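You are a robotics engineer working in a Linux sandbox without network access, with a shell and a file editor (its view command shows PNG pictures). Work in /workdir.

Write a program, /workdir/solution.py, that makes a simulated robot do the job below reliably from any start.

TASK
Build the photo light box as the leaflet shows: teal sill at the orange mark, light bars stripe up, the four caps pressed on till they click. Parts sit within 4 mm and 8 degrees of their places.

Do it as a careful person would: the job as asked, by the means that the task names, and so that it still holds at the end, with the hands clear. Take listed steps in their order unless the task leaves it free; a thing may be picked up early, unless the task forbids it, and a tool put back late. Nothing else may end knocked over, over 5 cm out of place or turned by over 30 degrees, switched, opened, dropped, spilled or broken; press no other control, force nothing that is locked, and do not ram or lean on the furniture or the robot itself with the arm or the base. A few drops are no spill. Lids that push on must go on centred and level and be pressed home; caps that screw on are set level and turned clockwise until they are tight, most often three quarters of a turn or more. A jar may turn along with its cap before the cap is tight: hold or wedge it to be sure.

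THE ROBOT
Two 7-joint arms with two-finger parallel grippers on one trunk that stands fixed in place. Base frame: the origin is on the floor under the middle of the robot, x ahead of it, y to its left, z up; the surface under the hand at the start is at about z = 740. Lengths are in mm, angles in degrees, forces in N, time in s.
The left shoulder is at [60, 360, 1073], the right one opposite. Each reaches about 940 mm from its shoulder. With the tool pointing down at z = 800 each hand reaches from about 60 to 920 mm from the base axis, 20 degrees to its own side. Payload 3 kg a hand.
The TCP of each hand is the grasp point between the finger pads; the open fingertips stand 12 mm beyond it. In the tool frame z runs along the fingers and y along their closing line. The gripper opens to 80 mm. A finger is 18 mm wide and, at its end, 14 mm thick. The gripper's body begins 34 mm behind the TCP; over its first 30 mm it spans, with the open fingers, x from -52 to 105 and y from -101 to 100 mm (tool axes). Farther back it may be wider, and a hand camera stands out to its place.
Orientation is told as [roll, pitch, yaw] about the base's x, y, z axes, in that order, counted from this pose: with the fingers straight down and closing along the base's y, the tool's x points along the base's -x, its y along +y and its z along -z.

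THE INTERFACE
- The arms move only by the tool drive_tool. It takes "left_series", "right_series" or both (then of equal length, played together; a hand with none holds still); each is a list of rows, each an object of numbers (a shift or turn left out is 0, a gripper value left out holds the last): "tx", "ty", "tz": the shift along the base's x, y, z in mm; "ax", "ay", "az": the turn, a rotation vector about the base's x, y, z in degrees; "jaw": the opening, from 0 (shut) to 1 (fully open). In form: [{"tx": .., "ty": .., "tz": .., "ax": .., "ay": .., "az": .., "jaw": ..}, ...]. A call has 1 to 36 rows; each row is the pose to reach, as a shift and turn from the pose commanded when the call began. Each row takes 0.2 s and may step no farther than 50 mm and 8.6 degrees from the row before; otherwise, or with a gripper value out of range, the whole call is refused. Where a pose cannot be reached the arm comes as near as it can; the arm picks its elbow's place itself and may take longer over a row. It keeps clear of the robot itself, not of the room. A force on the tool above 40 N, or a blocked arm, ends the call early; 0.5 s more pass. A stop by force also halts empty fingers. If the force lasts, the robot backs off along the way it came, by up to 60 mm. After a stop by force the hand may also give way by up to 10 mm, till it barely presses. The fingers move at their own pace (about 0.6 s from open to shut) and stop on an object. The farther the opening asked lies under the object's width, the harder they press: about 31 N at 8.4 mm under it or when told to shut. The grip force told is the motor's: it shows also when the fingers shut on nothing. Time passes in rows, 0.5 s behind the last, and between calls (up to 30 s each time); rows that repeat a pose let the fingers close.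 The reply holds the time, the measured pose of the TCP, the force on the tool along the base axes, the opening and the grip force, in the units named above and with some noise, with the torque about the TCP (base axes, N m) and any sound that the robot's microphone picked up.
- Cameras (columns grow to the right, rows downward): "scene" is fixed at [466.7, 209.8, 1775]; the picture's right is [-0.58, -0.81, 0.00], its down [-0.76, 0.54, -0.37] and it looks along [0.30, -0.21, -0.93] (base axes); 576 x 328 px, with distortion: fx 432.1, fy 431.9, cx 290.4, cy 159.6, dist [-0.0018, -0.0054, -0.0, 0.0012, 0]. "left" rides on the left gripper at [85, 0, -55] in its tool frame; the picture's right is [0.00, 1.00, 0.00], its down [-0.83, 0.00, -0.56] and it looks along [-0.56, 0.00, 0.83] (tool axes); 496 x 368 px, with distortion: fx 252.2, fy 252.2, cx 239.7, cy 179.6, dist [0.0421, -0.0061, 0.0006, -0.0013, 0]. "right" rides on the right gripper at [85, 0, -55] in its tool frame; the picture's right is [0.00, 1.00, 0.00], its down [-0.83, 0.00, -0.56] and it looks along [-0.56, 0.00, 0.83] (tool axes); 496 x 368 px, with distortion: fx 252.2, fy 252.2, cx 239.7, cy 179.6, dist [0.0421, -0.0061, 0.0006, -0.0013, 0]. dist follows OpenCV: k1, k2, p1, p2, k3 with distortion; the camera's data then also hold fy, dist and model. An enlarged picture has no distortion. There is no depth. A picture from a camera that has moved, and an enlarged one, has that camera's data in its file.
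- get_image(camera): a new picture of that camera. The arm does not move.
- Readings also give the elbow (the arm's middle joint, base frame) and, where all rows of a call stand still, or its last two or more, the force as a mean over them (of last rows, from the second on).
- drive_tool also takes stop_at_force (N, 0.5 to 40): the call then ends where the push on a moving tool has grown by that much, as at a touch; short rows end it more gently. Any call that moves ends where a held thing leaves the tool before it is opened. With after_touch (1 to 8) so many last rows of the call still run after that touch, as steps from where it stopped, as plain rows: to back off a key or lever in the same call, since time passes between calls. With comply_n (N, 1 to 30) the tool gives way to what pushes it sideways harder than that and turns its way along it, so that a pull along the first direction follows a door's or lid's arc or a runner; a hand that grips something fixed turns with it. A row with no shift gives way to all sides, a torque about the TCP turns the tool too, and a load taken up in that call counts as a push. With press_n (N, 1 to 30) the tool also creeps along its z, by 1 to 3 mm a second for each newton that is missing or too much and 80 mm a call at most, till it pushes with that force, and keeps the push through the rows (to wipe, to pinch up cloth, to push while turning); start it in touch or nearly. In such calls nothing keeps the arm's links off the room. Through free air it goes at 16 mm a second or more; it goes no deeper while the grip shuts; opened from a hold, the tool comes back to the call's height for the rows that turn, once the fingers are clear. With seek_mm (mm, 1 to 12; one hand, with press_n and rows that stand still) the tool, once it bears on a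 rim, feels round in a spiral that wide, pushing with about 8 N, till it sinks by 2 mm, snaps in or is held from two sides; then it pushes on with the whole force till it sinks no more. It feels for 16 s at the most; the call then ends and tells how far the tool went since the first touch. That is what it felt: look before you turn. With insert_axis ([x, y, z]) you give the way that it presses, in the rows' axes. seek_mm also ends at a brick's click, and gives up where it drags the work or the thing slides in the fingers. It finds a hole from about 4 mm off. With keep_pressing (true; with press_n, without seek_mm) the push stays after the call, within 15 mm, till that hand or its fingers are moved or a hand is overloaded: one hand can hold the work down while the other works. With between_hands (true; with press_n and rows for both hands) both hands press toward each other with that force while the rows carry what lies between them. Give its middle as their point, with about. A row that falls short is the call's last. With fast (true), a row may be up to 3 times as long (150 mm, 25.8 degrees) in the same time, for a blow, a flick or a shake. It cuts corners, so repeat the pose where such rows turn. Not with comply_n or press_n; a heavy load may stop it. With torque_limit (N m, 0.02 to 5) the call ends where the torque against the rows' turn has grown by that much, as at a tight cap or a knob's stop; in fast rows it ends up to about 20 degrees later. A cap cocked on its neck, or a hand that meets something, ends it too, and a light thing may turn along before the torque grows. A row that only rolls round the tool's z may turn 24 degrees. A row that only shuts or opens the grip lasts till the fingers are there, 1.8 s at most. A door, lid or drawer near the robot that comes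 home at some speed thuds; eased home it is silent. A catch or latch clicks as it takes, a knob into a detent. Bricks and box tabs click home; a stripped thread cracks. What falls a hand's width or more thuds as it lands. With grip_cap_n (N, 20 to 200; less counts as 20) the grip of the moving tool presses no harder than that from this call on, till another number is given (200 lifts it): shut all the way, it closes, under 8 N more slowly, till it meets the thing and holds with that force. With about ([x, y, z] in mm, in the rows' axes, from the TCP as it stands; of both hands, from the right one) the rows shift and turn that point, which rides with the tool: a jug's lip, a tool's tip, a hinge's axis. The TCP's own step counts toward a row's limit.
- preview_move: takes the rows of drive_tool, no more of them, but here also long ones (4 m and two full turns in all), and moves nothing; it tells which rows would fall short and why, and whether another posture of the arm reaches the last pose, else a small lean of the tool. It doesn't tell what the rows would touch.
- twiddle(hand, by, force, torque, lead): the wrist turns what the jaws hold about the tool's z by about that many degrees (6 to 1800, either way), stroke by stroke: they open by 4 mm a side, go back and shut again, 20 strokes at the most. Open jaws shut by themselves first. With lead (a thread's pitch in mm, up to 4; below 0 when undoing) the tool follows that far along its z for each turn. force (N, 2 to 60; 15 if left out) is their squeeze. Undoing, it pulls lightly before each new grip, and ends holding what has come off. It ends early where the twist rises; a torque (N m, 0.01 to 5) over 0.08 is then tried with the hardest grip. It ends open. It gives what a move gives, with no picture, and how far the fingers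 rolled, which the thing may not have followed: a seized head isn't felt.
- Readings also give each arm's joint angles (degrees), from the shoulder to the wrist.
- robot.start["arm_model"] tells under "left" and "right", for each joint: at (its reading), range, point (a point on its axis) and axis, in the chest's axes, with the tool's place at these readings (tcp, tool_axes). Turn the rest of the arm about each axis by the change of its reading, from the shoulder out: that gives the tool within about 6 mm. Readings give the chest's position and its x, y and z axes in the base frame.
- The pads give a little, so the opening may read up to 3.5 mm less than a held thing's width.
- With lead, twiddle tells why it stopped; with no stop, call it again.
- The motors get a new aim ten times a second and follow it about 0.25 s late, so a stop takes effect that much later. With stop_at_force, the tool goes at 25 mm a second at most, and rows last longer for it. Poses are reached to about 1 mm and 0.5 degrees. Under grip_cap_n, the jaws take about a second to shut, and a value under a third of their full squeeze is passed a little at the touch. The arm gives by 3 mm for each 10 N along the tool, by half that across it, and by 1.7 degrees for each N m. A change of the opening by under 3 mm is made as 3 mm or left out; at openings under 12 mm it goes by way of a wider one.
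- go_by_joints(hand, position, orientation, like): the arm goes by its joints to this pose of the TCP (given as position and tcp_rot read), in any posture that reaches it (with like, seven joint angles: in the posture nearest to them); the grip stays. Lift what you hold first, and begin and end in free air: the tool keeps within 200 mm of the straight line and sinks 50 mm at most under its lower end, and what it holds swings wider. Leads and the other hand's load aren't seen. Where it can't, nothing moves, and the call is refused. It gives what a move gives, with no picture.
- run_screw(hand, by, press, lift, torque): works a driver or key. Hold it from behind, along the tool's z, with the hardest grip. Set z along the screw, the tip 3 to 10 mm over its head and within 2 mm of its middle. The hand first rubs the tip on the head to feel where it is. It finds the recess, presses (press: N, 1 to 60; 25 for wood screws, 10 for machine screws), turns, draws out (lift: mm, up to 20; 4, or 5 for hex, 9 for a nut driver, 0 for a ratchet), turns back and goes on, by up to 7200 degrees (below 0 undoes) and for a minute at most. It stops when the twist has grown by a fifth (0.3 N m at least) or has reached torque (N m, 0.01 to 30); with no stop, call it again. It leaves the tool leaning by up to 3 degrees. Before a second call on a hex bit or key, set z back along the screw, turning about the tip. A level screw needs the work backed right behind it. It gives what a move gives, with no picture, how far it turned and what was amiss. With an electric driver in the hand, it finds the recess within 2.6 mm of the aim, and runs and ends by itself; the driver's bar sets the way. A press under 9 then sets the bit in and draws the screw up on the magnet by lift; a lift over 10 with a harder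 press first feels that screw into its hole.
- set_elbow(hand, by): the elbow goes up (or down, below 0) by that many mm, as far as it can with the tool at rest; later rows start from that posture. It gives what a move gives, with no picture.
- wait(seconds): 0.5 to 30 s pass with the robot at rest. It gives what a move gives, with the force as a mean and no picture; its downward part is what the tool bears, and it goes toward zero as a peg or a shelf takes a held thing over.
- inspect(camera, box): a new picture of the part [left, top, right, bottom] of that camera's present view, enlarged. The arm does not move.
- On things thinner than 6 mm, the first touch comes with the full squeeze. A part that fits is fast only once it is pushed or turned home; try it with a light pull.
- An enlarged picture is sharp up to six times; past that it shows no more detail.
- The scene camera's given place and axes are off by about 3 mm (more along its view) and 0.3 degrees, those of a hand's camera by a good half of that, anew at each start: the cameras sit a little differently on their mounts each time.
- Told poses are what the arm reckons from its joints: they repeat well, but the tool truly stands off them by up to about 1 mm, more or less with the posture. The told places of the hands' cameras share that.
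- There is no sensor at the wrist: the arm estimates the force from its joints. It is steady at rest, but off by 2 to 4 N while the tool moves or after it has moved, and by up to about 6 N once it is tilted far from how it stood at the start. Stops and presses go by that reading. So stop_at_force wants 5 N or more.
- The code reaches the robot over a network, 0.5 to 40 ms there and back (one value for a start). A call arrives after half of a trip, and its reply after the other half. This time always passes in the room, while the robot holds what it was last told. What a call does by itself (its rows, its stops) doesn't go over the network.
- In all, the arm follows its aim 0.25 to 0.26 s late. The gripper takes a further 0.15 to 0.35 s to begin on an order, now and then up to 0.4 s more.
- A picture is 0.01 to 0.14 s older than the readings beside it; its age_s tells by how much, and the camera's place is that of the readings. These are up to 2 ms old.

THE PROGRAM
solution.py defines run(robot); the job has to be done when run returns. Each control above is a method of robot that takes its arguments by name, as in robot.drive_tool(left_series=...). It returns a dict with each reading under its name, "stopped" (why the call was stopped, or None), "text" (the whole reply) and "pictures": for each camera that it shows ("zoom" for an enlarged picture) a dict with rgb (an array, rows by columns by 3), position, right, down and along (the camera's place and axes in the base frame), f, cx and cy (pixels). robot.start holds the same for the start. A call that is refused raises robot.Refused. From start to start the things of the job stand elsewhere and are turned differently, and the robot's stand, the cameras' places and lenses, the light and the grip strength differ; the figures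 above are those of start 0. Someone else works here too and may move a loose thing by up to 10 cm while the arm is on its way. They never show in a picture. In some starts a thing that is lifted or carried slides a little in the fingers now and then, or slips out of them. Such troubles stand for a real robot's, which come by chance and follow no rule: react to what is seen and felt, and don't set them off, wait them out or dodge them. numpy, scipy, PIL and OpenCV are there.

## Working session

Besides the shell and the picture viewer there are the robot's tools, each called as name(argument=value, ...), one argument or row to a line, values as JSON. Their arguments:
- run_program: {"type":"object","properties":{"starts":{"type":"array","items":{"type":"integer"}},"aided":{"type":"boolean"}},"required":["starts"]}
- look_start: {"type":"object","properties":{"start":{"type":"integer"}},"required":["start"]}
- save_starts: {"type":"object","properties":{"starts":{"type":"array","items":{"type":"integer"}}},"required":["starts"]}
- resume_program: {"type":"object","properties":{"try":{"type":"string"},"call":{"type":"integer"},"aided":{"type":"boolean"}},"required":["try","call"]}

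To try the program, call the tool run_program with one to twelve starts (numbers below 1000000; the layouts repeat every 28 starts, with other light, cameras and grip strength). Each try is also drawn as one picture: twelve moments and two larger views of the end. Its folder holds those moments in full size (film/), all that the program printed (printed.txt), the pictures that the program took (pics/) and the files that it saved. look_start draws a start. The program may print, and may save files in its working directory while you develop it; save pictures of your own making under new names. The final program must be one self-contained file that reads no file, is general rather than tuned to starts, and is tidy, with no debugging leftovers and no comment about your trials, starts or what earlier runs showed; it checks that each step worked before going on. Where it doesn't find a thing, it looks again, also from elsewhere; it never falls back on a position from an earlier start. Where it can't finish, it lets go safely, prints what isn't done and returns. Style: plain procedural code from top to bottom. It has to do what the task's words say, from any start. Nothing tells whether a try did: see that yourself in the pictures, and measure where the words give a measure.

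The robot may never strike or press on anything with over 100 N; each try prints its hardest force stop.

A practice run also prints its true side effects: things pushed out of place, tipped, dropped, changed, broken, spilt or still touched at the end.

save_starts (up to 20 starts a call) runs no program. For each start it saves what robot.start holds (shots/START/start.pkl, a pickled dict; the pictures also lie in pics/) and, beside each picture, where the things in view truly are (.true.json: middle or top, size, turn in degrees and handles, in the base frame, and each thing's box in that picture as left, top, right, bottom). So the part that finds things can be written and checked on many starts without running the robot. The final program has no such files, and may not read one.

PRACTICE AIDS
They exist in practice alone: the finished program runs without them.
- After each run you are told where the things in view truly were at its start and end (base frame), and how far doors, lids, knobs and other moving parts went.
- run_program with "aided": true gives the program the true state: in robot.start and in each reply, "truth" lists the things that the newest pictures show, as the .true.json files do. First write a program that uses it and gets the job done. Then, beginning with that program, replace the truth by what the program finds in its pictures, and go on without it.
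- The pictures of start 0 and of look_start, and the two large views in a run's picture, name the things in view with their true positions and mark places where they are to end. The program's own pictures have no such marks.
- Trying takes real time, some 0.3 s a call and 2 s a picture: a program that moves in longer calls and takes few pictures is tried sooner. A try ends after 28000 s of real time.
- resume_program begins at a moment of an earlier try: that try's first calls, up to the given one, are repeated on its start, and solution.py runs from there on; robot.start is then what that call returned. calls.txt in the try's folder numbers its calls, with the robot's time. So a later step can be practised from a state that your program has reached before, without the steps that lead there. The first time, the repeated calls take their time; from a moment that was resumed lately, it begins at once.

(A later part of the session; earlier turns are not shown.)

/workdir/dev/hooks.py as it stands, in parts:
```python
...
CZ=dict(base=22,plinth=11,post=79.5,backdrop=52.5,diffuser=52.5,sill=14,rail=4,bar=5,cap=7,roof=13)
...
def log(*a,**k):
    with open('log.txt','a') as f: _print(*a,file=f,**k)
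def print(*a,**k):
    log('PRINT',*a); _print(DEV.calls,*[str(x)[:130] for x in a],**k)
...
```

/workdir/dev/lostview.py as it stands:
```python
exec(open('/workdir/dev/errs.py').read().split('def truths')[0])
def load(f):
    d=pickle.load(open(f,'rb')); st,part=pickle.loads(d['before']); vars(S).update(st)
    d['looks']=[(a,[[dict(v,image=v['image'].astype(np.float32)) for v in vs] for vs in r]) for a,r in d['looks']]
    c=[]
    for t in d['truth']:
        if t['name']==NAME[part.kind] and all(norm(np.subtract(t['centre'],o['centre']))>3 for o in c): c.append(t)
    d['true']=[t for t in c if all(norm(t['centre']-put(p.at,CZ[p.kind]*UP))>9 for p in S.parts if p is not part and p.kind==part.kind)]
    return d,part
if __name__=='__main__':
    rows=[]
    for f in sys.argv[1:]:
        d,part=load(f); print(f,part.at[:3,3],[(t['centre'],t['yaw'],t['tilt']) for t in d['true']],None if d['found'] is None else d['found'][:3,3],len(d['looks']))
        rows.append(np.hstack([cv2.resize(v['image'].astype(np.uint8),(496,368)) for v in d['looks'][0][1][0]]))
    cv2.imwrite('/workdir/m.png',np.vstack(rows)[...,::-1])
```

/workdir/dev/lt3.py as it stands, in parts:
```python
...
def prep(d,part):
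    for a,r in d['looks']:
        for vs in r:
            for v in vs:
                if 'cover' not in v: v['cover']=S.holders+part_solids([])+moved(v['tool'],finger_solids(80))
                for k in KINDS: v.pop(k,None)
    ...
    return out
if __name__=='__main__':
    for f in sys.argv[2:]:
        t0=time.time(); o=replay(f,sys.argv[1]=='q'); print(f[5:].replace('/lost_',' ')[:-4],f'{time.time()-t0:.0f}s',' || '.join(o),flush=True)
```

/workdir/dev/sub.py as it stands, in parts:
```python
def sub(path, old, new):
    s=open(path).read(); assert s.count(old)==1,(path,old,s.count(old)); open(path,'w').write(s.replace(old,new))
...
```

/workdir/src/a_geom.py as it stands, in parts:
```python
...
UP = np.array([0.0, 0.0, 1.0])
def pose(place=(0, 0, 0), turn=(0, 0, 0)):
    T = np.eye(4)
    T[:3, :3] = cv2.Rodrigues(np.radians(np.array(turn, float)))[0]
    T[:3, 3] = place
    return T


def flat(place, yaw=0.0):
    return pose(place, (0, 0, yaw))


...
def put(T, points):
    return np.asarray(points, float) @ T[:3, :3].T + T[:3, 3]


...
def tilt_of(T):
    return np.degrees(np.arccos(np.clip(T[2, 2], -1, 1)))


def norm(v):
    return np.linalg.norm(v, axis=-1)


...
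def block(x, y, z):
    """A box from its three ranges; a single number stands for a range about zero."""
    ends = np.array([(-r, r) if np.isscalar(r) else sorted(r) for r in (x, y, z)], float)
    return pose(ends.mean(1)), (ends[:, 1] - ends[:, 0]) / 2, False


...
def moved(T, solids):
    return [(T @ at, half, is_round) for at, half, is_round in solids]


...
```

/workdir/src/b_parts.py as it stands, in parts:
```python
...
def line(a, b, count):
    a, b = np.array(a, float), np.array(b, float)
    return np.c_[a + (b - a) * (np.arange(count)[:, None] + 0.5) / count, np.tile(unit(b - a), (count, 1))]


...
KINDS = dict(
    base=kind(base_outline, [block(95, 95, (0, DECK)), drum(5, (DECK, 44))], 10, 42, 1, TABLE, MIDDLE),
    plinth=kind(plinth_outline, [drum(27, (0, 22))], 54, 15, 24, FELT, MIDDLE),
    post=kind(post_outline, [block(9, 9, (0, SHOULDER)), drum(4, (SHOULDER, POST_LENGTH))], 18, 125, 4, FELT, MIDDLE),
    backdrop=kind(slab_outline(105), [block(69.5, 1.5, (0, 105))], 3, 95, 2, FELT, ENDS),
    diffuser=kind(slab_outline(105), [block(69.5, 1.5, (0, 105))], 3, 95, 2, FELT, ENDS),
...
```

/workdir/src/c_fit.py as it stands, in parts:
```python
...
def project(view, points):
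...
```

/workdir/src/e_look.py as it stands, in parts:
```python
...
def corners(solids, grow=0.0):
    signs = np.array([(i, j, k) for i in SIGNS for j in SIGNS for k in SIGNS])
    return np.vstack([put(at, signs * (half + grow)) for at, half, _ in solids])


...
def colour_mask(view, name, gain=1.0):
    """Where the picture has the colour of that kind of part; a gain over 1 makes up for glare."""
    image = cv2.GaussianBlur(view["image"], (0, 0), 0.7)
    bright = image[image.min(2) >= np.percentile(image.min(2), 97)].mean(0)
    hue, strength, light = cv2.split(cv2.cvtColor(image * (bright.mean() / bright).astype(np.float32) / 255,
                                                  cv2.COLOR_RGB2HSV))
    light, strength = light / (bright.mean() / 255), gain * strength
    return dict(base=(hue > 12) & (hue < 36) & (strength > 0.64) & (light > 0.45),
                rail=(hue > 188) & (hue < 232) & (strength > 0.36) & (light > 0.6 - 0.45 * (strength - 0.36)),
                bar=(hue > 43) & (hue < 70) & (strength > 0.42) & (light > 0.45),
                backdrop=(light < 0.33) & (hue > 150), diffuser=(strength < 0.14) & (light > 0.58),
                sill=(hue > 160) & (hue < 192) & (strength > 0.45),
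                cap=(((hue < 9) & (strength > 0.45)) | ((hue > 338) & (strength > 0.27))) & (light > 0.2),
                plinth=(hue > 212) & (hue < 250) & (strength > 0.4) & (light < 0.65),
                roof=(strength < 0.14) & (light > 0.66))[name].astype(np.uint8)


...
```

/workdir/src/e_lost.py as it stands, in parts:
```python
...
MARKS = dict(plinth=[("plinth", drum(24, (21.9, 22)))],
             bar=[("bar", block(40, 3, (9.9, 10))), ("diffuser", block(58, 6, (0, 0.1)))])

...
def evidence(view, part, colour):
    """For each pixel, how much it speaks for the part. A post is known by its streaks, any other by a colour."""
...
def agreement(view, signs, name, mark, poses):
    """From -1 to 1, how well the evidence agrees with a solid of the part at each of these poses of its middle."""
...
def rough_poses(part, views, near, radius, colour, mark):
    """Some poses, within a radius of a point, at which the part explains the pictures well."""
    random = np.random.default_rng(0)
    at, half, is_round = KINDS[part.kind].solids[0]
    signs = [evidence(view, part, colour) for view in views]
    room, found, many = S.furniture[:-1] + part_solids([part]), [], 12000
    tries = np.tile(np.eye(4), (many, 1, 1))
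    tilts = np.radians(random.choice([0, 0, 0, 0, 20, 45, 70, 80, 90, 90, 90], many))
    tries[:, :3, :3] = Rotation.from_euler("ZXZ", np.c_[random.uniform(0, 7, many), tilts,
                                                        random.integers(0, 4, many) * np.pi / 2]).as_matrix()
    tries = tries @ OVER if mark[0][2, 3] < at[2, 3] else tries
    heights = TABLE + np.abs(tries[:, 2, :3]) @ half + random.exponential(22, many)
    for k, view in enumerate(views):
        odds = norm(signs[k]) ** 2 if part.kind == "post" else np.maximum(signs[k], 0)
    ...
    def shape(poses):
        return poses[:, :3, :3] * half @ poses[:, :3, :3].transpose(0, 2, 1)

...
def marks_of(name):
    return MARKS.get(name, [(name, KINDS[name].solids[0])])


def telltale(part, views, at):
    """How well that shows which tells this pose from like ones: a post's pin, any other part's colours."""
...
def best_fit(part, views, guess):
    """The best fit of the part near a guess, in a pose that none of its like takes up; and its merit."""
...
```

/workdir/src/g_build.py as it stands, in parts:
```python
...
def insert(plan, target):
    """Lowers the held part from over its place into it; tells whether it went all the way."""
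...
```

```bash
cd /workdir && awk '/checkpoint bar call 734/,/GRAB bar/' runs/053_start227/log.txt | cut -c1-170 | head -70; awk '/checkpoint post call 250/,/FOUND backdrop/' runs/053_start227/log.txt | cut -c1-170 | head -50
```

```text
== checkpoint bar call 734 t 918.6
PLAN bar right 1.5 0 [0. 0. 5.] 0 0
  fit262 measure sup 0.76 at [ 636.53 -392.97  755.92] d [-0.24 -0.85  0.06] [ 0.   -0.03 -0.19]
  fit263 measure sup 0.62 at [ 636.47 -392.87  756.35] d [-0.1  -0.04  0.42] [ 0. -0.  0.]
  fit264 measure sup 0.70 at [ 636.51 -392.93  756.1 ] d [-0.04 -0.01  0.17] [ 0.  0. -0.]
  fit265 measure_in_hand sup 0.82 at [ 635.82 -392.36  785.28] d [-0.06  0.17 -0.22] [-0.03 -0.07  0.07]
  fit266 measure_in_hand sup 0.83 at [ 635.77 -392.4   785.14] d [-0.12  0.2   1.64] [-0.02  0.21  0.16]
  fit267 measure_in_hand sup 0.83 at [ 635.77 -392.4   785.13] d [-0.12  0.19  7.63] [-0.02  0.22  0.17]
  STOP 749 stopped in row 4 (right hand): the held thing left the tool
PRINT Trying again: the bar slipped out of the fingers.
== checkpoint lost bar call 752 t 945.9
FOUND bar [585.73 154.5  776.71] tilt 106 241s ('err', array([-123.27,  235.5 , -114.29]), 0)
== checkpoint found bar call 895 t 1186.2
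GRAB bar left cost 16 skew 0 lean 0 depth 17 rise 0 upright False open 21 tooltilt 25 edge [582.87 150.77 786.65] call 895
== checkpoint post call 250 t 281.9
PLAN backdrop left 4.6 -10 [-15.   0.  95.] 8 0
  fit111 measure sup 0.82 at [877.12 249.5  747.48] d [-0.54  4.6  -0.39] [ 3.61 -0.14  0.09]
  fit112 measure sup 0.77 at [876.38 249.26 747.58] d [ 0.23 -0.74  0.15] [-0.02  0.03 -0.1 ]
  fit113 measure sup 0.68 at [877.02 249.45 747.65] d [ 0.05 -0.09  0.18] [0.17 0.02 0.03]
  fit114 measure_in_hand sup 0.28 at [888.15 247.93 778.72] d [-0.75  0.04 -0.25] [ 1.56  0.23 -0.01]
  fit115 measure_in_hand sup 0.43 at [889.03 248.29 772.61] d [-0.88 -0.12 -4.37] [1.52 0.28 0.04]
  fit116 measure_in_hand sup 0.28 at [890.18 249.1  768.2 ] d [-0.18  0.44 -3.  ] [ 0.25  0.22 -0.25]
  fit117 measure_in_hand sup 0.25 at [889.74 247.01 779.41] d [-1.38  0.26  0.07] [0.4  0.42 0.05]
  fit118 measure_in_hand sup 0.13 at [884.05 193.04 809.82] d [-0.3  -0.28  1.48] [ 0.05 -0.01 -0.17]
  fit119 measure_in_hand sup 0.19 at [888.13 205.47 797.91] d [ 0.41 -0.37  0.99] [-0.86 -0.21 -0.18]
  fit120 measure_in_hand sup 0.46 at [887.71 219.49 793.65] d [-0.6  -0.1   5.81] [-0.3   0.07 -0.24]
  fit121 measure_in_hand sup 0.56 at [890.09 232.86 775.91] d [ 0.57 -0.16 -5.37] [0.55 0.13 0.05]
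  fit122 measure_in_hand sup 0.38 at [890.24 249.9  773.44] d [ 0.28 -0.11 -3.71] [0.7  0.02 0.12]
  fit123 measure_in_hand sup 0.44 at [890.58 265.54 780.35] d [-0.33 -0.23  4.29] [-0.33 -0.17  0.2 ]
  fit124 measure_in_hand sup 0.78 at [890.09 280.91 780.38] d [-0.07 -0.02  2.96] [-0.25  0.58  0.  ]
  fit125 measure_in_hand sup 0.75 at [890.42 302.31 776.31] d [-0.14  0.07 -6.91] [-0.05  0.03  0.03]
  fit126 measure_in_hand sup 0.27 at [887.63 313.96 789.32] d [-0.1   0.18 -0.  ] [-0.11  0.01  0.1 ]
  fit127 measure_in_hand sup 0.09 at [884.84 190.72 800.9 ] d [-0.12 -0.52 -2.33] [ 0.1   0.01 -0.09]
  fit128 measure_in_hand sup 0.04 at [886.21 204.25 791.08] d [-0.04  0.14 -0.02] [ 0.09  0.02 -0.07]
  fit129 measure_in_hand sup 0.22 at [888.91 219.98 783.95] d [ 0.96 -0.92  2.37] [-0.07 -0.07 -0.36]
  fit130 measure_in_hand sup 0.52 at [889.1  234.24 777.17] d [ 0.47 -0.81  2.1 ] [ 0.56  0.02 -0.32]
  fit131 measure_in_hand sup 0.41 at [890.85 249.85 766.73] d [ 0.1  -1.05 -4.52] [ 0.98 -0.06  0.02]
  fit132 measure_in_hand sup 0.39 at [891.4  264.78 764.99] d [-1.49 -0.04 -4.96] [0.21 0.56 0.01]
  fit133 measure_in_hand sup 0.47 at [892.   284.09 769.05] d [ 0.06 -0.8  -3.25] [-0.3   0.02 -0.36]
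  fit134 measure_in_hand sup 0.72 at [890.42 299.69 775.35] d [ 0.   -0.54 -1.32] [-0.35 -0.   -0.3 ]
  fit135 measure_in_hand sup 0.58 at [889.61 317.32 779.64] d [-0.1  -0.45 -5.23] [-0.51  0.02 -0.24]
  fit136 measure sup 0.79 at [723.93  -6.28 745.67] d [ 0.48 -0.12  0.33] [ 0.33 -0.07  0.17]
  fit137 measure sup 0.78 at [ 695.01 -154.66  745.76] d [ 0.59 -0.14  0.34] [-0.07 -0.04  0.16]
  fit138 follow_slide sup 0.99 at [709.17 -80.17 923.62] d [ 0.    0.   -0.19] [ 0. -0.  0.]
  fit139 follow_slide sup 0.57 at [709.17 -80.15 921.87] d [-0.01 -0.   -0.45] [ 0. -0. -0.]
  fit140 follow_slide sup 0.62 at [709.17 -80.17 921.13] d [ 0.01 -0.    0.32] [-0.  0.  0.]
  fit141 follow_slide sup 0.40 at [709.18 -80.12 916.  ] d [-0.05 -0.   -0.32] [ 0. -0. -0.]
  fit142 follow_slide sup 0.73 at [709.19 -80.08 912.9 ] d [-0.09  0.   -0.42] [ 0. -0. -0.]
  fit143 follow_slide sup 0.35 at [709.19 -80.04 911.29] d [-0.13  0.   -0.53] [ 0. -0. -0.]
  fit144 follow_slide sup 0.34 at [709.14 -80.35 911.1 ] d [ 0.19 -0.    0.78] [-0.  0.  0.]
   lowered [-70.28   0.46 111.52  68.71   1.08 112.87] [-0.7, 1.3, 7.7]
   lowered [-68.96  -0.46  90.97  70.04   0.16  91.11] [-0.2, -2.0, 3.2]
  fit145 follow_slide sup 0.90 at [709.04 -81.25 862.5 ] d [ 0.    0.   -0.25] [-0. -0. -0.]
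  STOP 294 stopped in row 10 (left hand): the force on the tool changed by as much as was asked
   lowered [-70.36   0.05  84.31  68.63   1.03  85.42] [0.2, -2.0, 2.6]
  STOP 295 stopped in row 11 (left hand): the force on the tool changed by as much as was asked
   lowered [-73.67   1.34  76.29  65.32   2.93  76.91] [-0.2, -2.0, 2.5]
   MISS 296
  STOP 300 stopped in row 13 (left hand): the force on the tool changed by as much as was asked
  fit146 measure sup 0.40 at [781.07 121.09 748.35] d [-9.79  0.69  0.26] [ 0.26 -0.23 -0.18]
PRINT Trying again: the backdrop is not where it was.
== checkpoint lost backdrop call 309 t 367.2
FOUND backdrop [852.08 148.85 784.89] tilt 46 17s ('err', array([1.08, 0.85, 0.89]), 47)
```

```bash
cd /workdir && grep -E "^2[5-9][0-9] |^30[0-9] " runs/053_start227/truth.txt | sed -E 's/^([0-9]+ fit[0-9]+).*(held [a-zA-Z]+):.*(backdrop panel[^;]*).*/\1 \2 \3/' | cut -c1-120; python3 -c "
import cv2,numpy as np
ims=[cv2.imread(f'runs/053_start227/fit{n}.jpg') for n in (114,124,145)]
w=max(i.shape[1] for i in ims)
cv2.imwrite('m.png',np.vstack([np.pad(i,((0,0),(0,w-i.shape[1]),(0,0))) for i in ims]))"
```

```text
250 fit110 held None backdrop panel [873.0, 249.0, 800.0] -90.0 3
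254 fit111 held None backdrop panel [873.0, 249.0, 800.0] -90.0 3
259 fit112 held None backdrop panel [873.0, 249.0, 800.0] -90.0 3
262 fit114 held backdrop backdrop panel [881.0, 254.0, 820.0] -90.0 10
263 fit114 held backdrop backdrop panel [881.0, 254.0, 820.0] -90.0 10
264 fit117 held backdrop backdrop panel [881.0, 254.0, 820.0] -90.0 10
265 fit117 held backdrop backdrop panel [881.0, 254.0, 820.0] -90.0 10
270 fit136 held backdrop backdrop panel [766.0, -32.0, 971.0] -101.0 20
271 fit136 held backdrop backdrop panel [766.0, -32.0, 971.0] -101.0 20
275 fit136 held backdrop backdrop panel [675.0, 8.0, 971.0] -101.0 19
276 fit136 held backdrop backdrop panel [675.0, 8.0, 971.0] -101.0 19
279 fit138 held backdrop backdrop panel [707.0, -92.0, 971.0] -101.0 20
293 fit145 held backdrop backdrop panel [707.0, -98.0, 914.0] -101.0 26
296 fit146 held backdrop backdrop panel [708.0, -98.0, 906.0] -100.0 36
305 fit146 held None backdrop panel [851.0, 148.0, 784.0] 12.0 47
```

View /workdir/m.png

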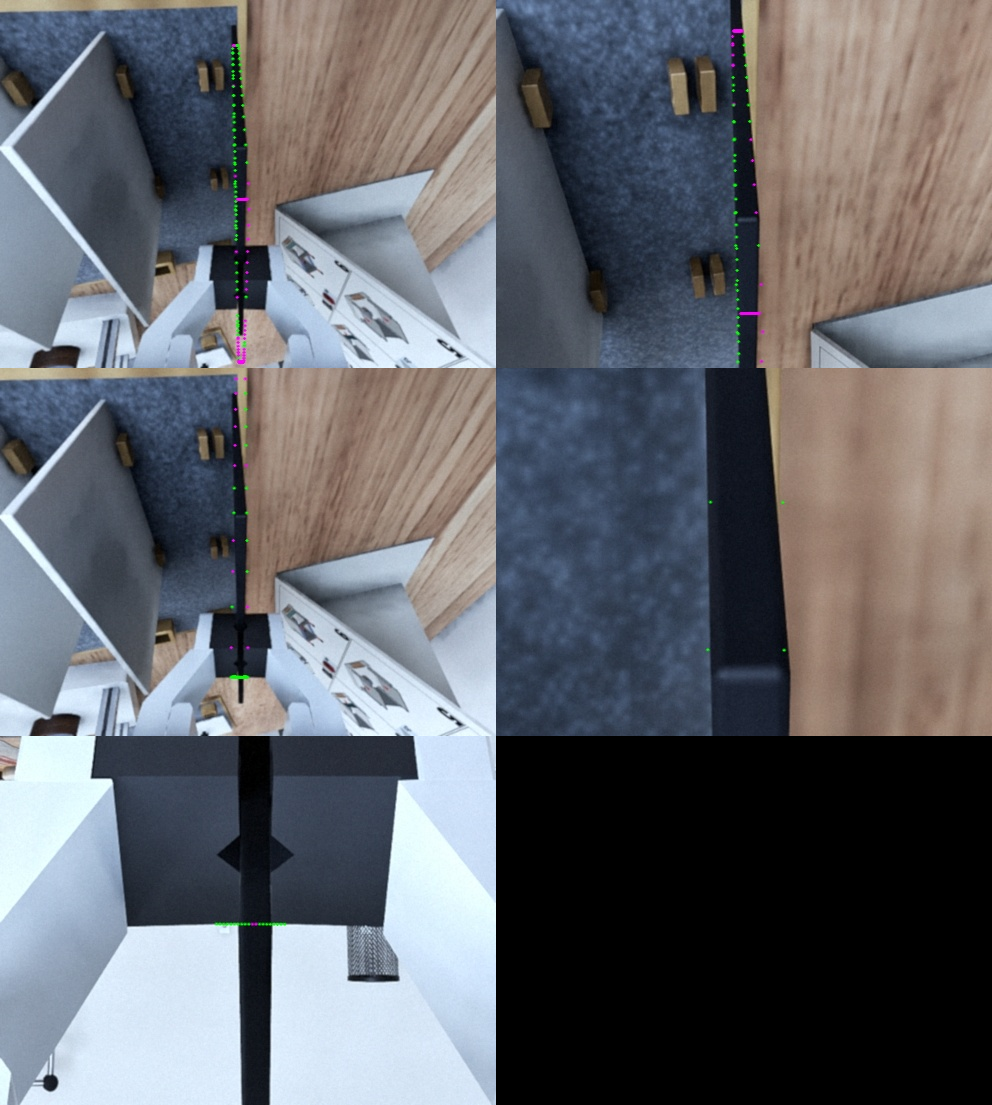

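```bash
cd /workdir && cat > /tmp/s1.py <<'E'
import glob,re
for f in sorted(glob.glob('runs/0[3-5]*/log.txt')):
    L=open(f).read().split('\n'); kind=None; i=0
    while i<len(L):
        l=L[i]
        m=re.match(r'(PLAN|GRAB|SHIFT) (\w+)',l)
        if m: kind=m.group(2)
        if 'measure_in_hand' in l and kind in('backdrop','diffuser','sill'):
            j=i
            while j<len(L) and 'measure_in_hand' in L[j]: j+=1
            s=[float(re.search(r'sup ([\d.]+)',x).group(1)) for x in L[i:j]]
            if len(s)>3:
                k=j
                while k<len(L) and not re.match(r'PRINT|== checkpoint',L[k]): k+=1
                print(f[5:-8],kind,s[:3],max(s[3:]),L[k][:70] if k<len(L) else '')
            else: print('OK',max(s))
            i=j; continue
        i+=1
E
python3 /tmp/s1.py > /tmp/o.txt; grep -c ^OK /tmp/o.txt; grep ^OK /tmp/o.txt | awk '{print int($2*10)/10}' | sort | uniq -c; grep -v ^OK /tmp/o.txt
```

```text
209
     11 0.6
     42 0.7
     67 0.8
     89 0.9
052_start213 backdrop [0.34, 0.38, 0.35] 0.72 PRINT again 231 the backdrop slipped out of the fingers
053_start227 backdrop [0.28, 0.43, 0.28] 0.78 PRINT Trying again: the backdrop is not where it was.
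```

```bash
cd /workdir && cat dev/errs.py | head -12; export OMP_NUM_THREADS=1; cat > dev/bar_test.py <<'E'
exec(open('/workdir/dev/lt3.py').read().split("if __name__=='__main__':\n    for f")[0])
d,part=load(sys.argv[1]); prep(d,part)
views=d['looks'][0][1][0]; near=d['looks'][0][0][0]
ims=[]
for v in views:
    ims.append(np.vstack([v['image']]+[cv2.cvtColor(np.clip(evidence(v,part,c)*127+128,0,255),cv2.COLOR_GRAY2RGB) for c in ('backdrop','bar')]))
cv2.imwrite('/workdir/m.png',np.hstack(ims)[...,::-1])
for c,m in MARKS['bar']+[('backdrop',KINDS['bar'].solids[0])]:
    for T in rough_poses(part,views,near,130,c,m):
        U,s=best_fit(part,views,T); print(c,put(T,5*UP),round(tilt_of(T)),'->',put(U,5*UP),round(tilt_of(U)),round(s,2),round(telltale(part,views,U),2))
print(d['true'])
E
python3 dev/bar_test.py runs/053_start227/lost_752_bar.pkl
```

```text
import sys,glob,pickle,re,ast,numpy as np
sys.path.insert(0,'/workdir')
exec(''.join(open(f).read() for f in sorted(glob.glob('/workdir/src/*.py'))))
np.set_printoptions(precision=1,suppress=True,linewidth=200)
NAME=dict(base='light box base',plinth='show plinth',post='grooved post',backdrop='backdrop panel',diffuser='diffuser panel',sill='front sill',rail='side rail',bar='light bar',cap='corner cap',roof='diffuser roof')
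CZ=dict(base=22,plinth=11,post=79.5,backdrop=52.5,diffuser=52.5,sill=14,rail=4,bar=5,cap=7,roof=13)
def truths(run):
    out={}
    for l in open(run+'/truth.txt'):
        m=re.match(r'(\d+) fit(\d+) \S+ held (\w+): (.*)',l)
        th=[]
        for t in m[4].split('; '):
bar [ 679.8 -387.7  832.8] 100 -> [ 680.3 -391.5  829.8] 63 0.31 -0.16
bar [ 679.8 -436.4  835.4] 101 -> [ 680.7 -433.6  833. ] 67 0.3 -0.17
diffuser [ 557.3 -419.2  830.6] 86 -> [ 550.3 -417.   835.4] 99 0.4 -0.2
diffuser [ 558.5 -389.   836.6] 80 -> [ 562.2 -394.2  837.8] 89 0.44 -0.21
backdrop [ 760.3 -437.1  837.3] 100 -> [ 754.8 -441.8  838.9] 92 0.19 -0.05
backdrop [ 789.4 -414.2  786.8] 100 -> [ 784.2 -414.6  787.2] 82 0.19 -0.01
[{'name': 'light bar', 'centre': [658.0, -391.0, 759.0], 'size': [174.0, 22.0, 10.0], 'yaw': -84.0, 'tilt': 90, 'foot_top_z': [748.0, 770.0]}][ WARN:0@0.772] global loadsave.cpp:1063 imwrite_ Unsupported depth image for selected encoder is fallbacked to CV_8U.
```

View /workdir/m.png

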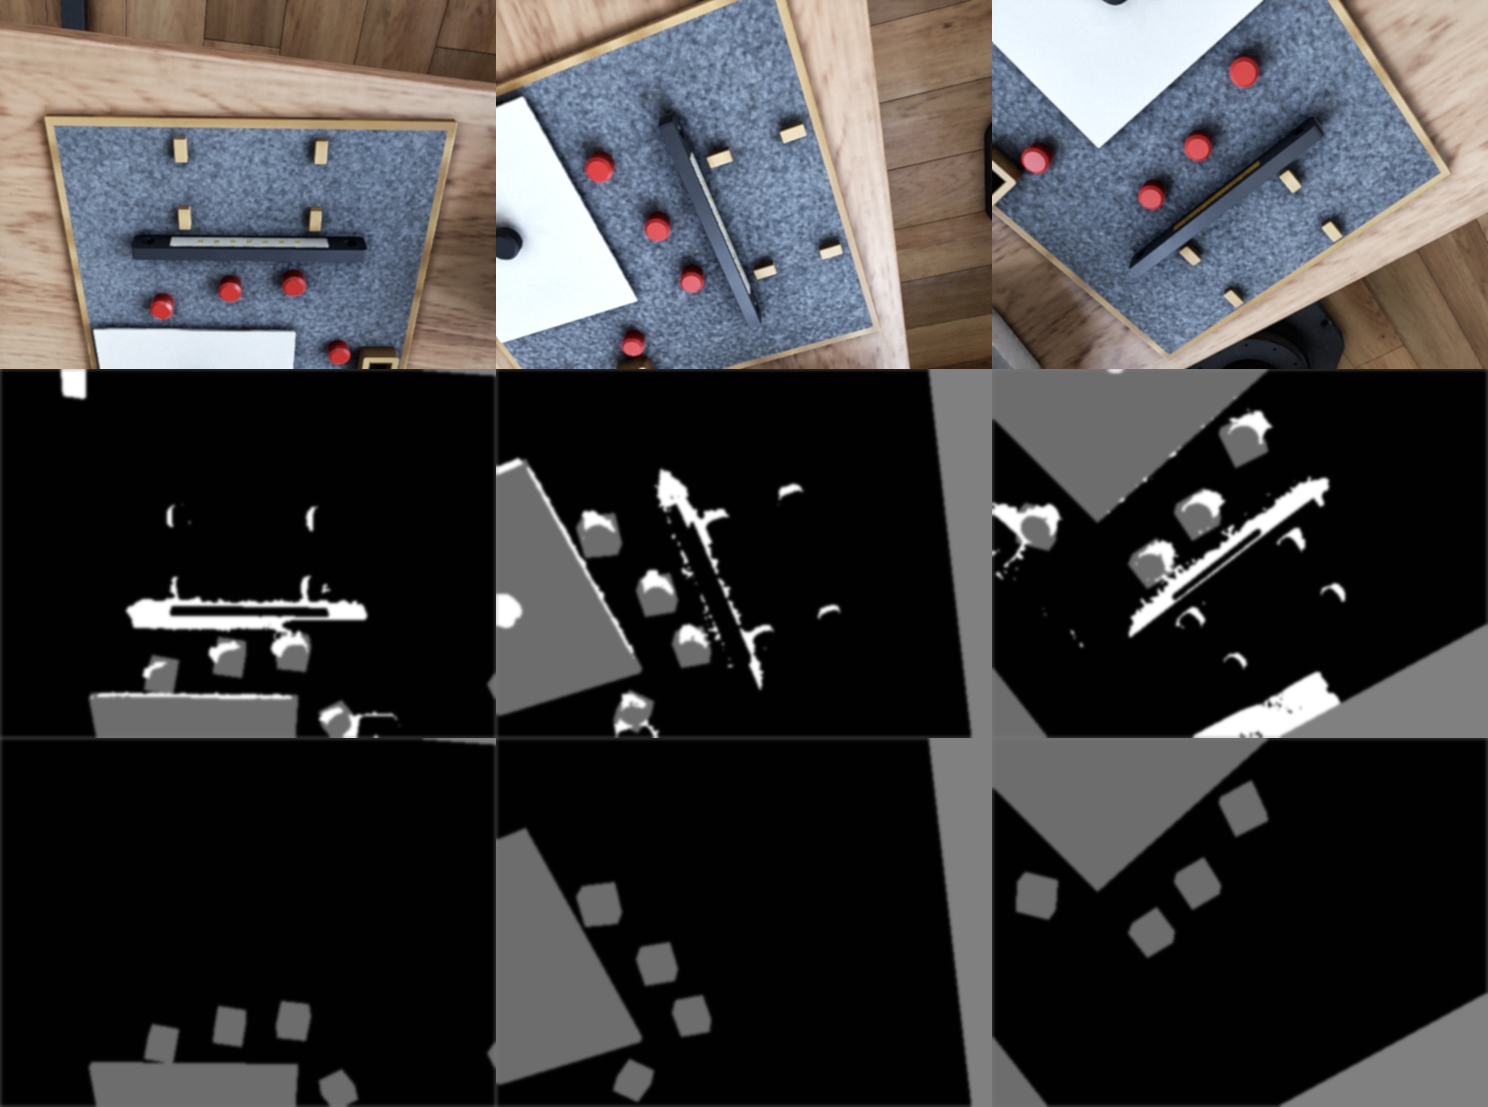

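```bash
cd /workdir && export OMP_NUM_THREADS=1; cat dev/sub.py; cp -r src dev/src_bak7; python3 - <<'E'
import sys; sys.path.insert(0,'dev')
from sub import *
sub('src/e_look.py',"""                backdrop=(light < 0.33) & (hue > 150), diffuser=(strength < 0.14) & (light > 0.58),
""","""                backdrop=(light < 0.33) & (hue > 150), diffuser=(strength < 0.14) & (light > 0.58),
                shade=(light < np.maximum(0.82 * cv2.blur(light, (75, 75)).clip(0, 0.65), 0.33)) & (hue > 150),
""")
sub('src/e_lost.py',"""("diffuser", block(58, 6, (0, 0.1)))])""","""("diffuser", block(58, 6, (0, 0.1))),
                  ("shade", block(87, 11, (0, 10)))])""")
E
cat > dev/bar_test.py <<'E'
exec(open('/workdir/dev/lt3.py').read().split("if __name__=='__main__':\n    for f")[0])
for f in sys.argv[1:]:
    d,part=load(f); prep(d,part); k=part.kind
    if not d['looks']: continue
    views=d['looks'][0][1][0]; near=d['looks'][0][0][0]; out=[]
    ts=[t for t in d['true'] if norm((t['centre']-near)[:2])<150]
    if not ts: continue
    for c,m in marks_of(k):
        for T in rough_poses(part,views,near,130,c,m):
            U,s=best_fit(part,views,T); t=min(ts,key=lambda t:norm(put(U,CZ[k]*UP)-t['centre'])); e=norm(put(U,CZ[k]*UP)-t['centre'])
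            out.append(f"{'*' if e<5 and abs(tilt_of(U)-t['tilt'])<15 else '~' if e<8 else ' '}{s:.2f}")
    print(f[5:].replace('/lost_',' ')[:-8],ts[0]['tilt'],' '.join(out),flush=True)
E
ls runs/*/lost_*_bar.pkl | grep -v "053_start227/lost_[0-9]\{4\}" > /tmp/l.txt; wc -l /tmp/l.txt; (python3 dev/bar_test.py $(awk 'NR%2' /tmp/l.txt) > o1.txt 2>&1 &) ; python3 dev/bar_test.py $(awk 'NR%2==0' /tmp/l.txt) > o2.txt 2>&1; sleep 20; cat o1.txt o2.txt
```

```text
def sub(path, old, new):
    s=open(path).read(); assert s.count(old)==1,(path,old,s.count(old)); open(path,'w').write(s.replace(old,new))
def cut(path, start, end, new):
    s=open(path).read(); a=s.index(start); b=s.index(end,a) if end else len(s); open(path,'w').write(s[:a]+new+s[b:])
30 /tmp/l.txt
017_start5 390 180  0.21  0.33 *0.97  0.59  0.48  0.43
021_start2 825 0 *0.85  0.27  0.24 ~0.19  0.44  0.37
028_start60 944 0 *0.89  0.35  0.00  0.00  0.44  0.52
028_start61 798 0 *0.88 ~0.49  0.23  0.33  0.50  0.45
036_start125 461 156  0.35  0.24 ~0.37  0.43  0.00  0.55
036_start125 572 23 *0.90  0.44  0.54  0.45  0.48  0.33
036_start125 723 0 *0.96  0.55  0.00  0.00 ~0.87  0.41
037_start140 972 0 *0.95  0.53  0.00  0.00  0.58  0.40
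037_start142 506 0 *0.88  0.40  0.24  0.33  0.40  0.39
037_start145 788 4 *0.92  0.54  0.09  0.19  0.24  0.17
037_start145 875 0 *0.87  0.51  0.33  0.00  0.47  0.34
039_start186 581 0 *0.94  0.34  0.29  0.25  0.41  0.52
021_start2 753 0 *0.80  0.28  0.00  0.00  0.44  0.37
028_start60 1022 0 *0.94  0.36  0.44  0.40  0.54  0.55
028_start61 681 0  0.24  0.28  0.25  0.31  0.35  0.24
028_start61 843 0 *0.87  0.48  0.15  0.12  0.56  0.47
036_start125 531 0 *0.95  0.50  0.47  0.43  0.27  0.30
036_start125 617 0 *0.93  0.44  0.01  0.14  0.44  0.49
036_start127 499 0 *0.91  0.35  0.21 ~0.24  0.55  0.54
037_start141 649 0 *0.94  0.33  0.42  0.45  0.55  0.45
037_start145 831 0 *0.86  0.41  0.00  0.00  0.23  0.20
039_start186 495 0 *0.91  0.40  0.27  0.39  0.42  0.48
053_start227 752 90  0.30  0.29  0.39  0.44  0.51  0.34
053_start229 465 0 *0.93  0.45  0.26  0.24  0.52  0.45
```

```bash
cd /workdir && export OMP_NUM_THREADS=1; cat > dev/bar2.py <<'E'
exec(open('/workdir/dev/lt3.py').read().split("if __name__=='__main__':\n    for f")[0])
def wire(im,v,T,k,col):
    c=project(v,corners(moved(T,KINDS[k].solids[:1])))
    for i in range(8):
        for b in(1,2,4):
            if not i&b: cv2.line(im,tuple((c[i]*16).astype(int)),tuple((c[i|b]*16).astype(int)),col,1,cv2.LINE_AA,4)
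rows=[]
for f in sys.argv[1:]:
    d,part=load(f); prep(d,part); views=d['looks'][0][1][0]; near=d['looks'][0][0][0]; t=d['true'][0]
    m=KINDS['bar'].solids[0]; c='shade'
    true=flat(t['centre'],t['yaw'])@pose(turn=(t['tilt'],0,0))@pose(-5*UP)
    Ts=rough_poses(part,views,near,130,c,MARKS['bar'][-1][1])
    for T in [true]+Ts: print(put(T,5*UP),round(tilt_of(T)),[round(float(agreement(v,evidence(v,part,c),'bar',m,(T@m[0])[None])[0]),2) for v in views])
    U,s=best_fit(part,views,true); print('best from true',put(U,5*UP),round(tilt_of(U)),s)
    ims=[]
    for v in views:
        im=cv2.cvtColor(np.clip(evidence(v,part,c)*127+128,0,255).astype(np.uint8),cv2.COLOR_GRAY2RGB)
        wire(im,v,true,'bar',(0,255,0)); [wire(im,v,T,'bar',(255,0,0)) for T in Ts]; ims.append(im)
    rows.append(np.hstack(ims))
cv2.imwrite('/workdir/m.png',np.vstack(rows)[...,::-1])
E
python3 dev/bar2.py runs/053_start227/lost_752_bar.pkl runs/053_start229/lost_465_bar.pkl runs/028_start61/lost_681_bar.pkl
```

```text
[ 658. -391.  759.] 90 [0.26, -0.23, -0.29]
[ 741.2 -431.   756.4] 55 [0.34, 0.19, 0.03]
[ 739.3 -394.5  763.4] 100 [0.16, 0.16, 0.21]
best from true [ 658.6 -390.9  759.4] 90 0.6646058777274354
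[737.  99. 761.] 0 [0.35, 0.07, -0.02]
[754.1  99.2 754.6] 77 [0.11, 0.5, 0.5]
[778.3  69.7 754.9] 107 [0.09, 0.4, 0.41]
best from true [737.2  99.8 761.6] 1 0.9269536004770094
[740. 175. 771.] 0 [0.13, -0.18, -0.14]
[758.3 174.9 757. ] 104 [0.21, 0.32, 0.32]
[731.1 208.4 757.1] 83 [0.15, 0.26, 0.14]
best from true [740.5 175.3 772. ] 0 0.8321122103630556
```

View /workdir/m.png

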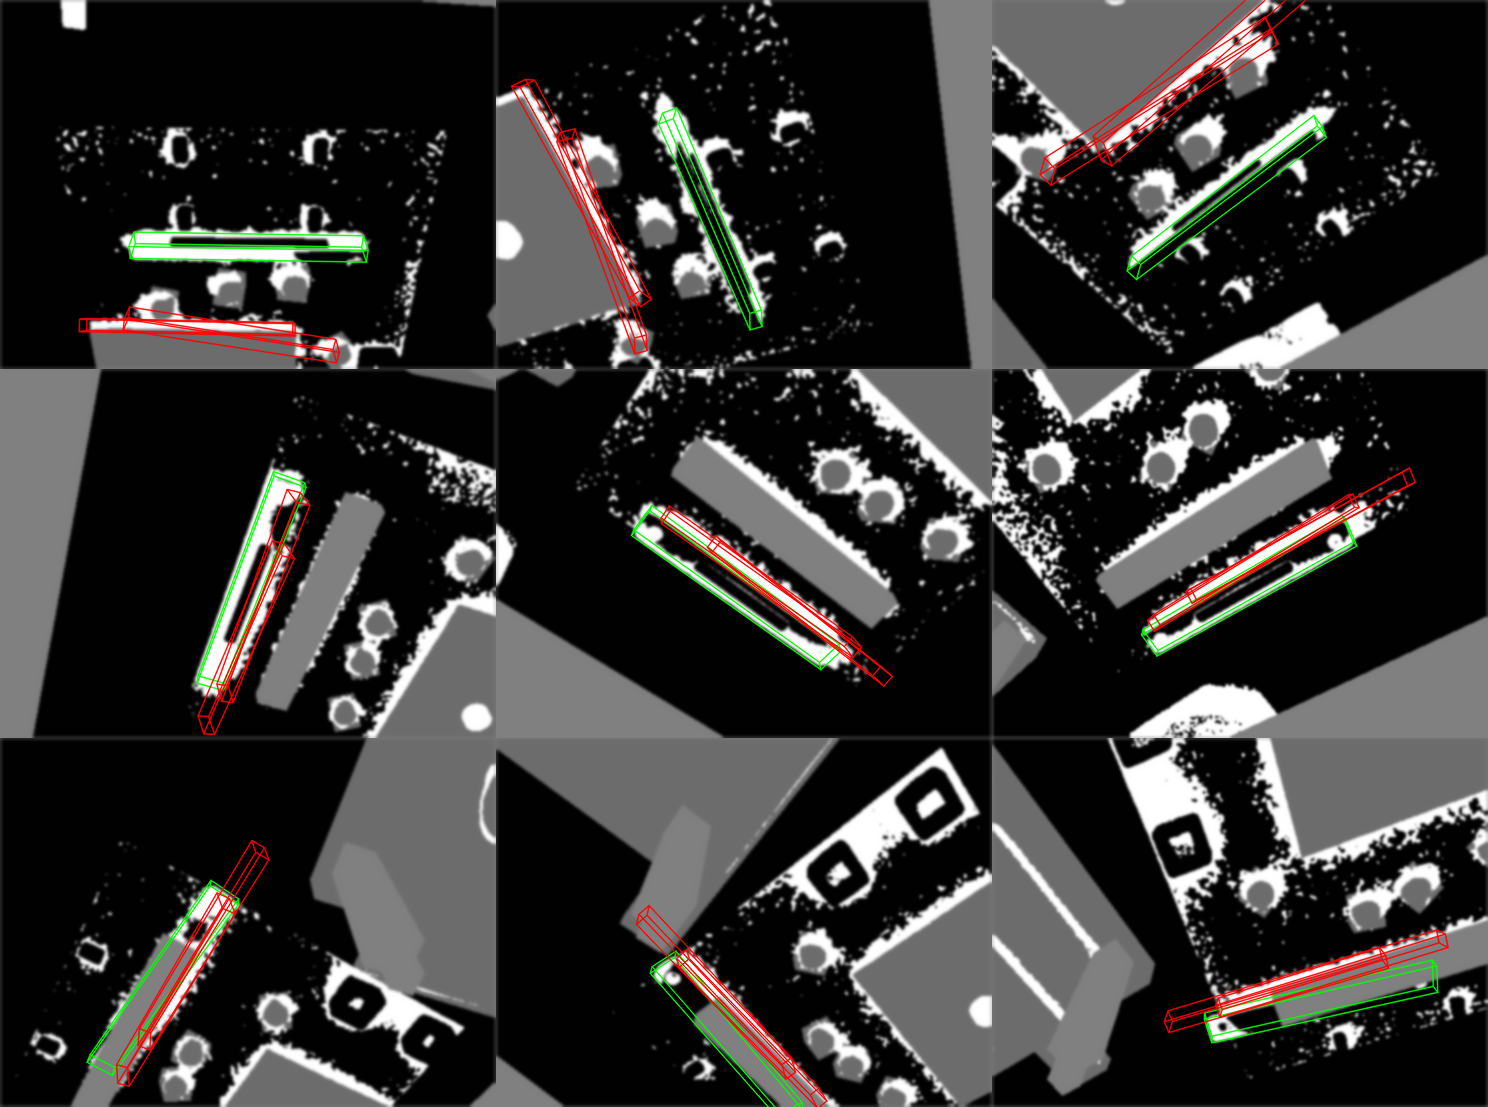

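```bash
cd /workdir && export OMP_NUM_THREADS=1; cp dev/src_bak7/*.py src/; python3 - <<'E'
import sys; sys.path.insert(0,'dev')
from sub import *
sub('src/e_lost.py',"""    signs = [evidence(view, part, colour) for view in views]
""","""    signs = [evidence(view, part, colour).clip(-0.2 if part.kind == "bar" else -1) for view in views]
""")
E
cat > dev/bar2.py <<'E'
exec(open('/workdir/dev/lt3.py').read().split("if __name__=='__main__':\n    for f")[0])
def wire(im,v,T,k,col):
    c=project(v,corners(moved(T,KINDS[k].solids[:1])))
    for i in range(8):
        for b in(1,2,4):
            if not i&b: cv2.line(im,tuple((c[i]*16).astype(int)),tuple((c[i|b]*16).astype(int)),col,1,cv2.LINE_AA,4)
rows=[]
for f in sys.argv[1:]:
    d,part=load(f); prep(d,part); views=d['looks'][0][1][0]; near=d['looks'][0][0][0]; t=d['true'][0]
    c,m=MARKS['bar'][1]
    true=flat(t['centre'],t['yaw'])@pose(turn=(-t['tilt'],0,0))@pose(-5*UP)
    Ts=rough_poses(part,views,near,130,c,m)
    for T in [true]+Ts: print(put(T,5*UP),round(tilt_of(T)),[round(float(agreement(v,evidence(v,part,c),'bar',m,(T@pose(5*UP))[None])[0]),2) for v in views],round(best_fit(part,views,T)[1],2))
    ims=[]
    for v in views:
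        im=cv2.cvtColor(np.clip(evidence(v,part,c)*127+128,0,255).astype(np.uint8),cv2.COLOR_GRAY2RGB)
        wire(im,v,true,'bar',(0,255,0)); [wire(im,v,T,'bar',(255,0,0)) for T in Ts]; ims.append(im)
    rows.append(np.hstack(ims))
cv2.imwrite('/workdir/m.png',np.vstack(rows)[...,::-1])
E
python3 dev/bar2.py runs/053_start227/lost_752_bar.pkl runs/036_start125/lost_461_bar.pkl
```

```text
[ 658. -391.  759.] 90 [0.13, 0.09, -0.11] 0.67
[ 551.2 -406.4  830.8] 99 [0.0, 0.78, -0.33] 0.43
[ 552.1 -407.1  819.7] 124 [-0.69, 0.94, -0.41] 0.4
[ 610. -384.  757.] 156 [0.38, 0.61, 0.53] 0.4
[ 608.6 -383.8  755. ] 179 [0.41, 0.62, 0.52] 0.41
[ 539.5 -290.4  740.8] 180 [0.83, 0.81, -0.52] 0.0
```

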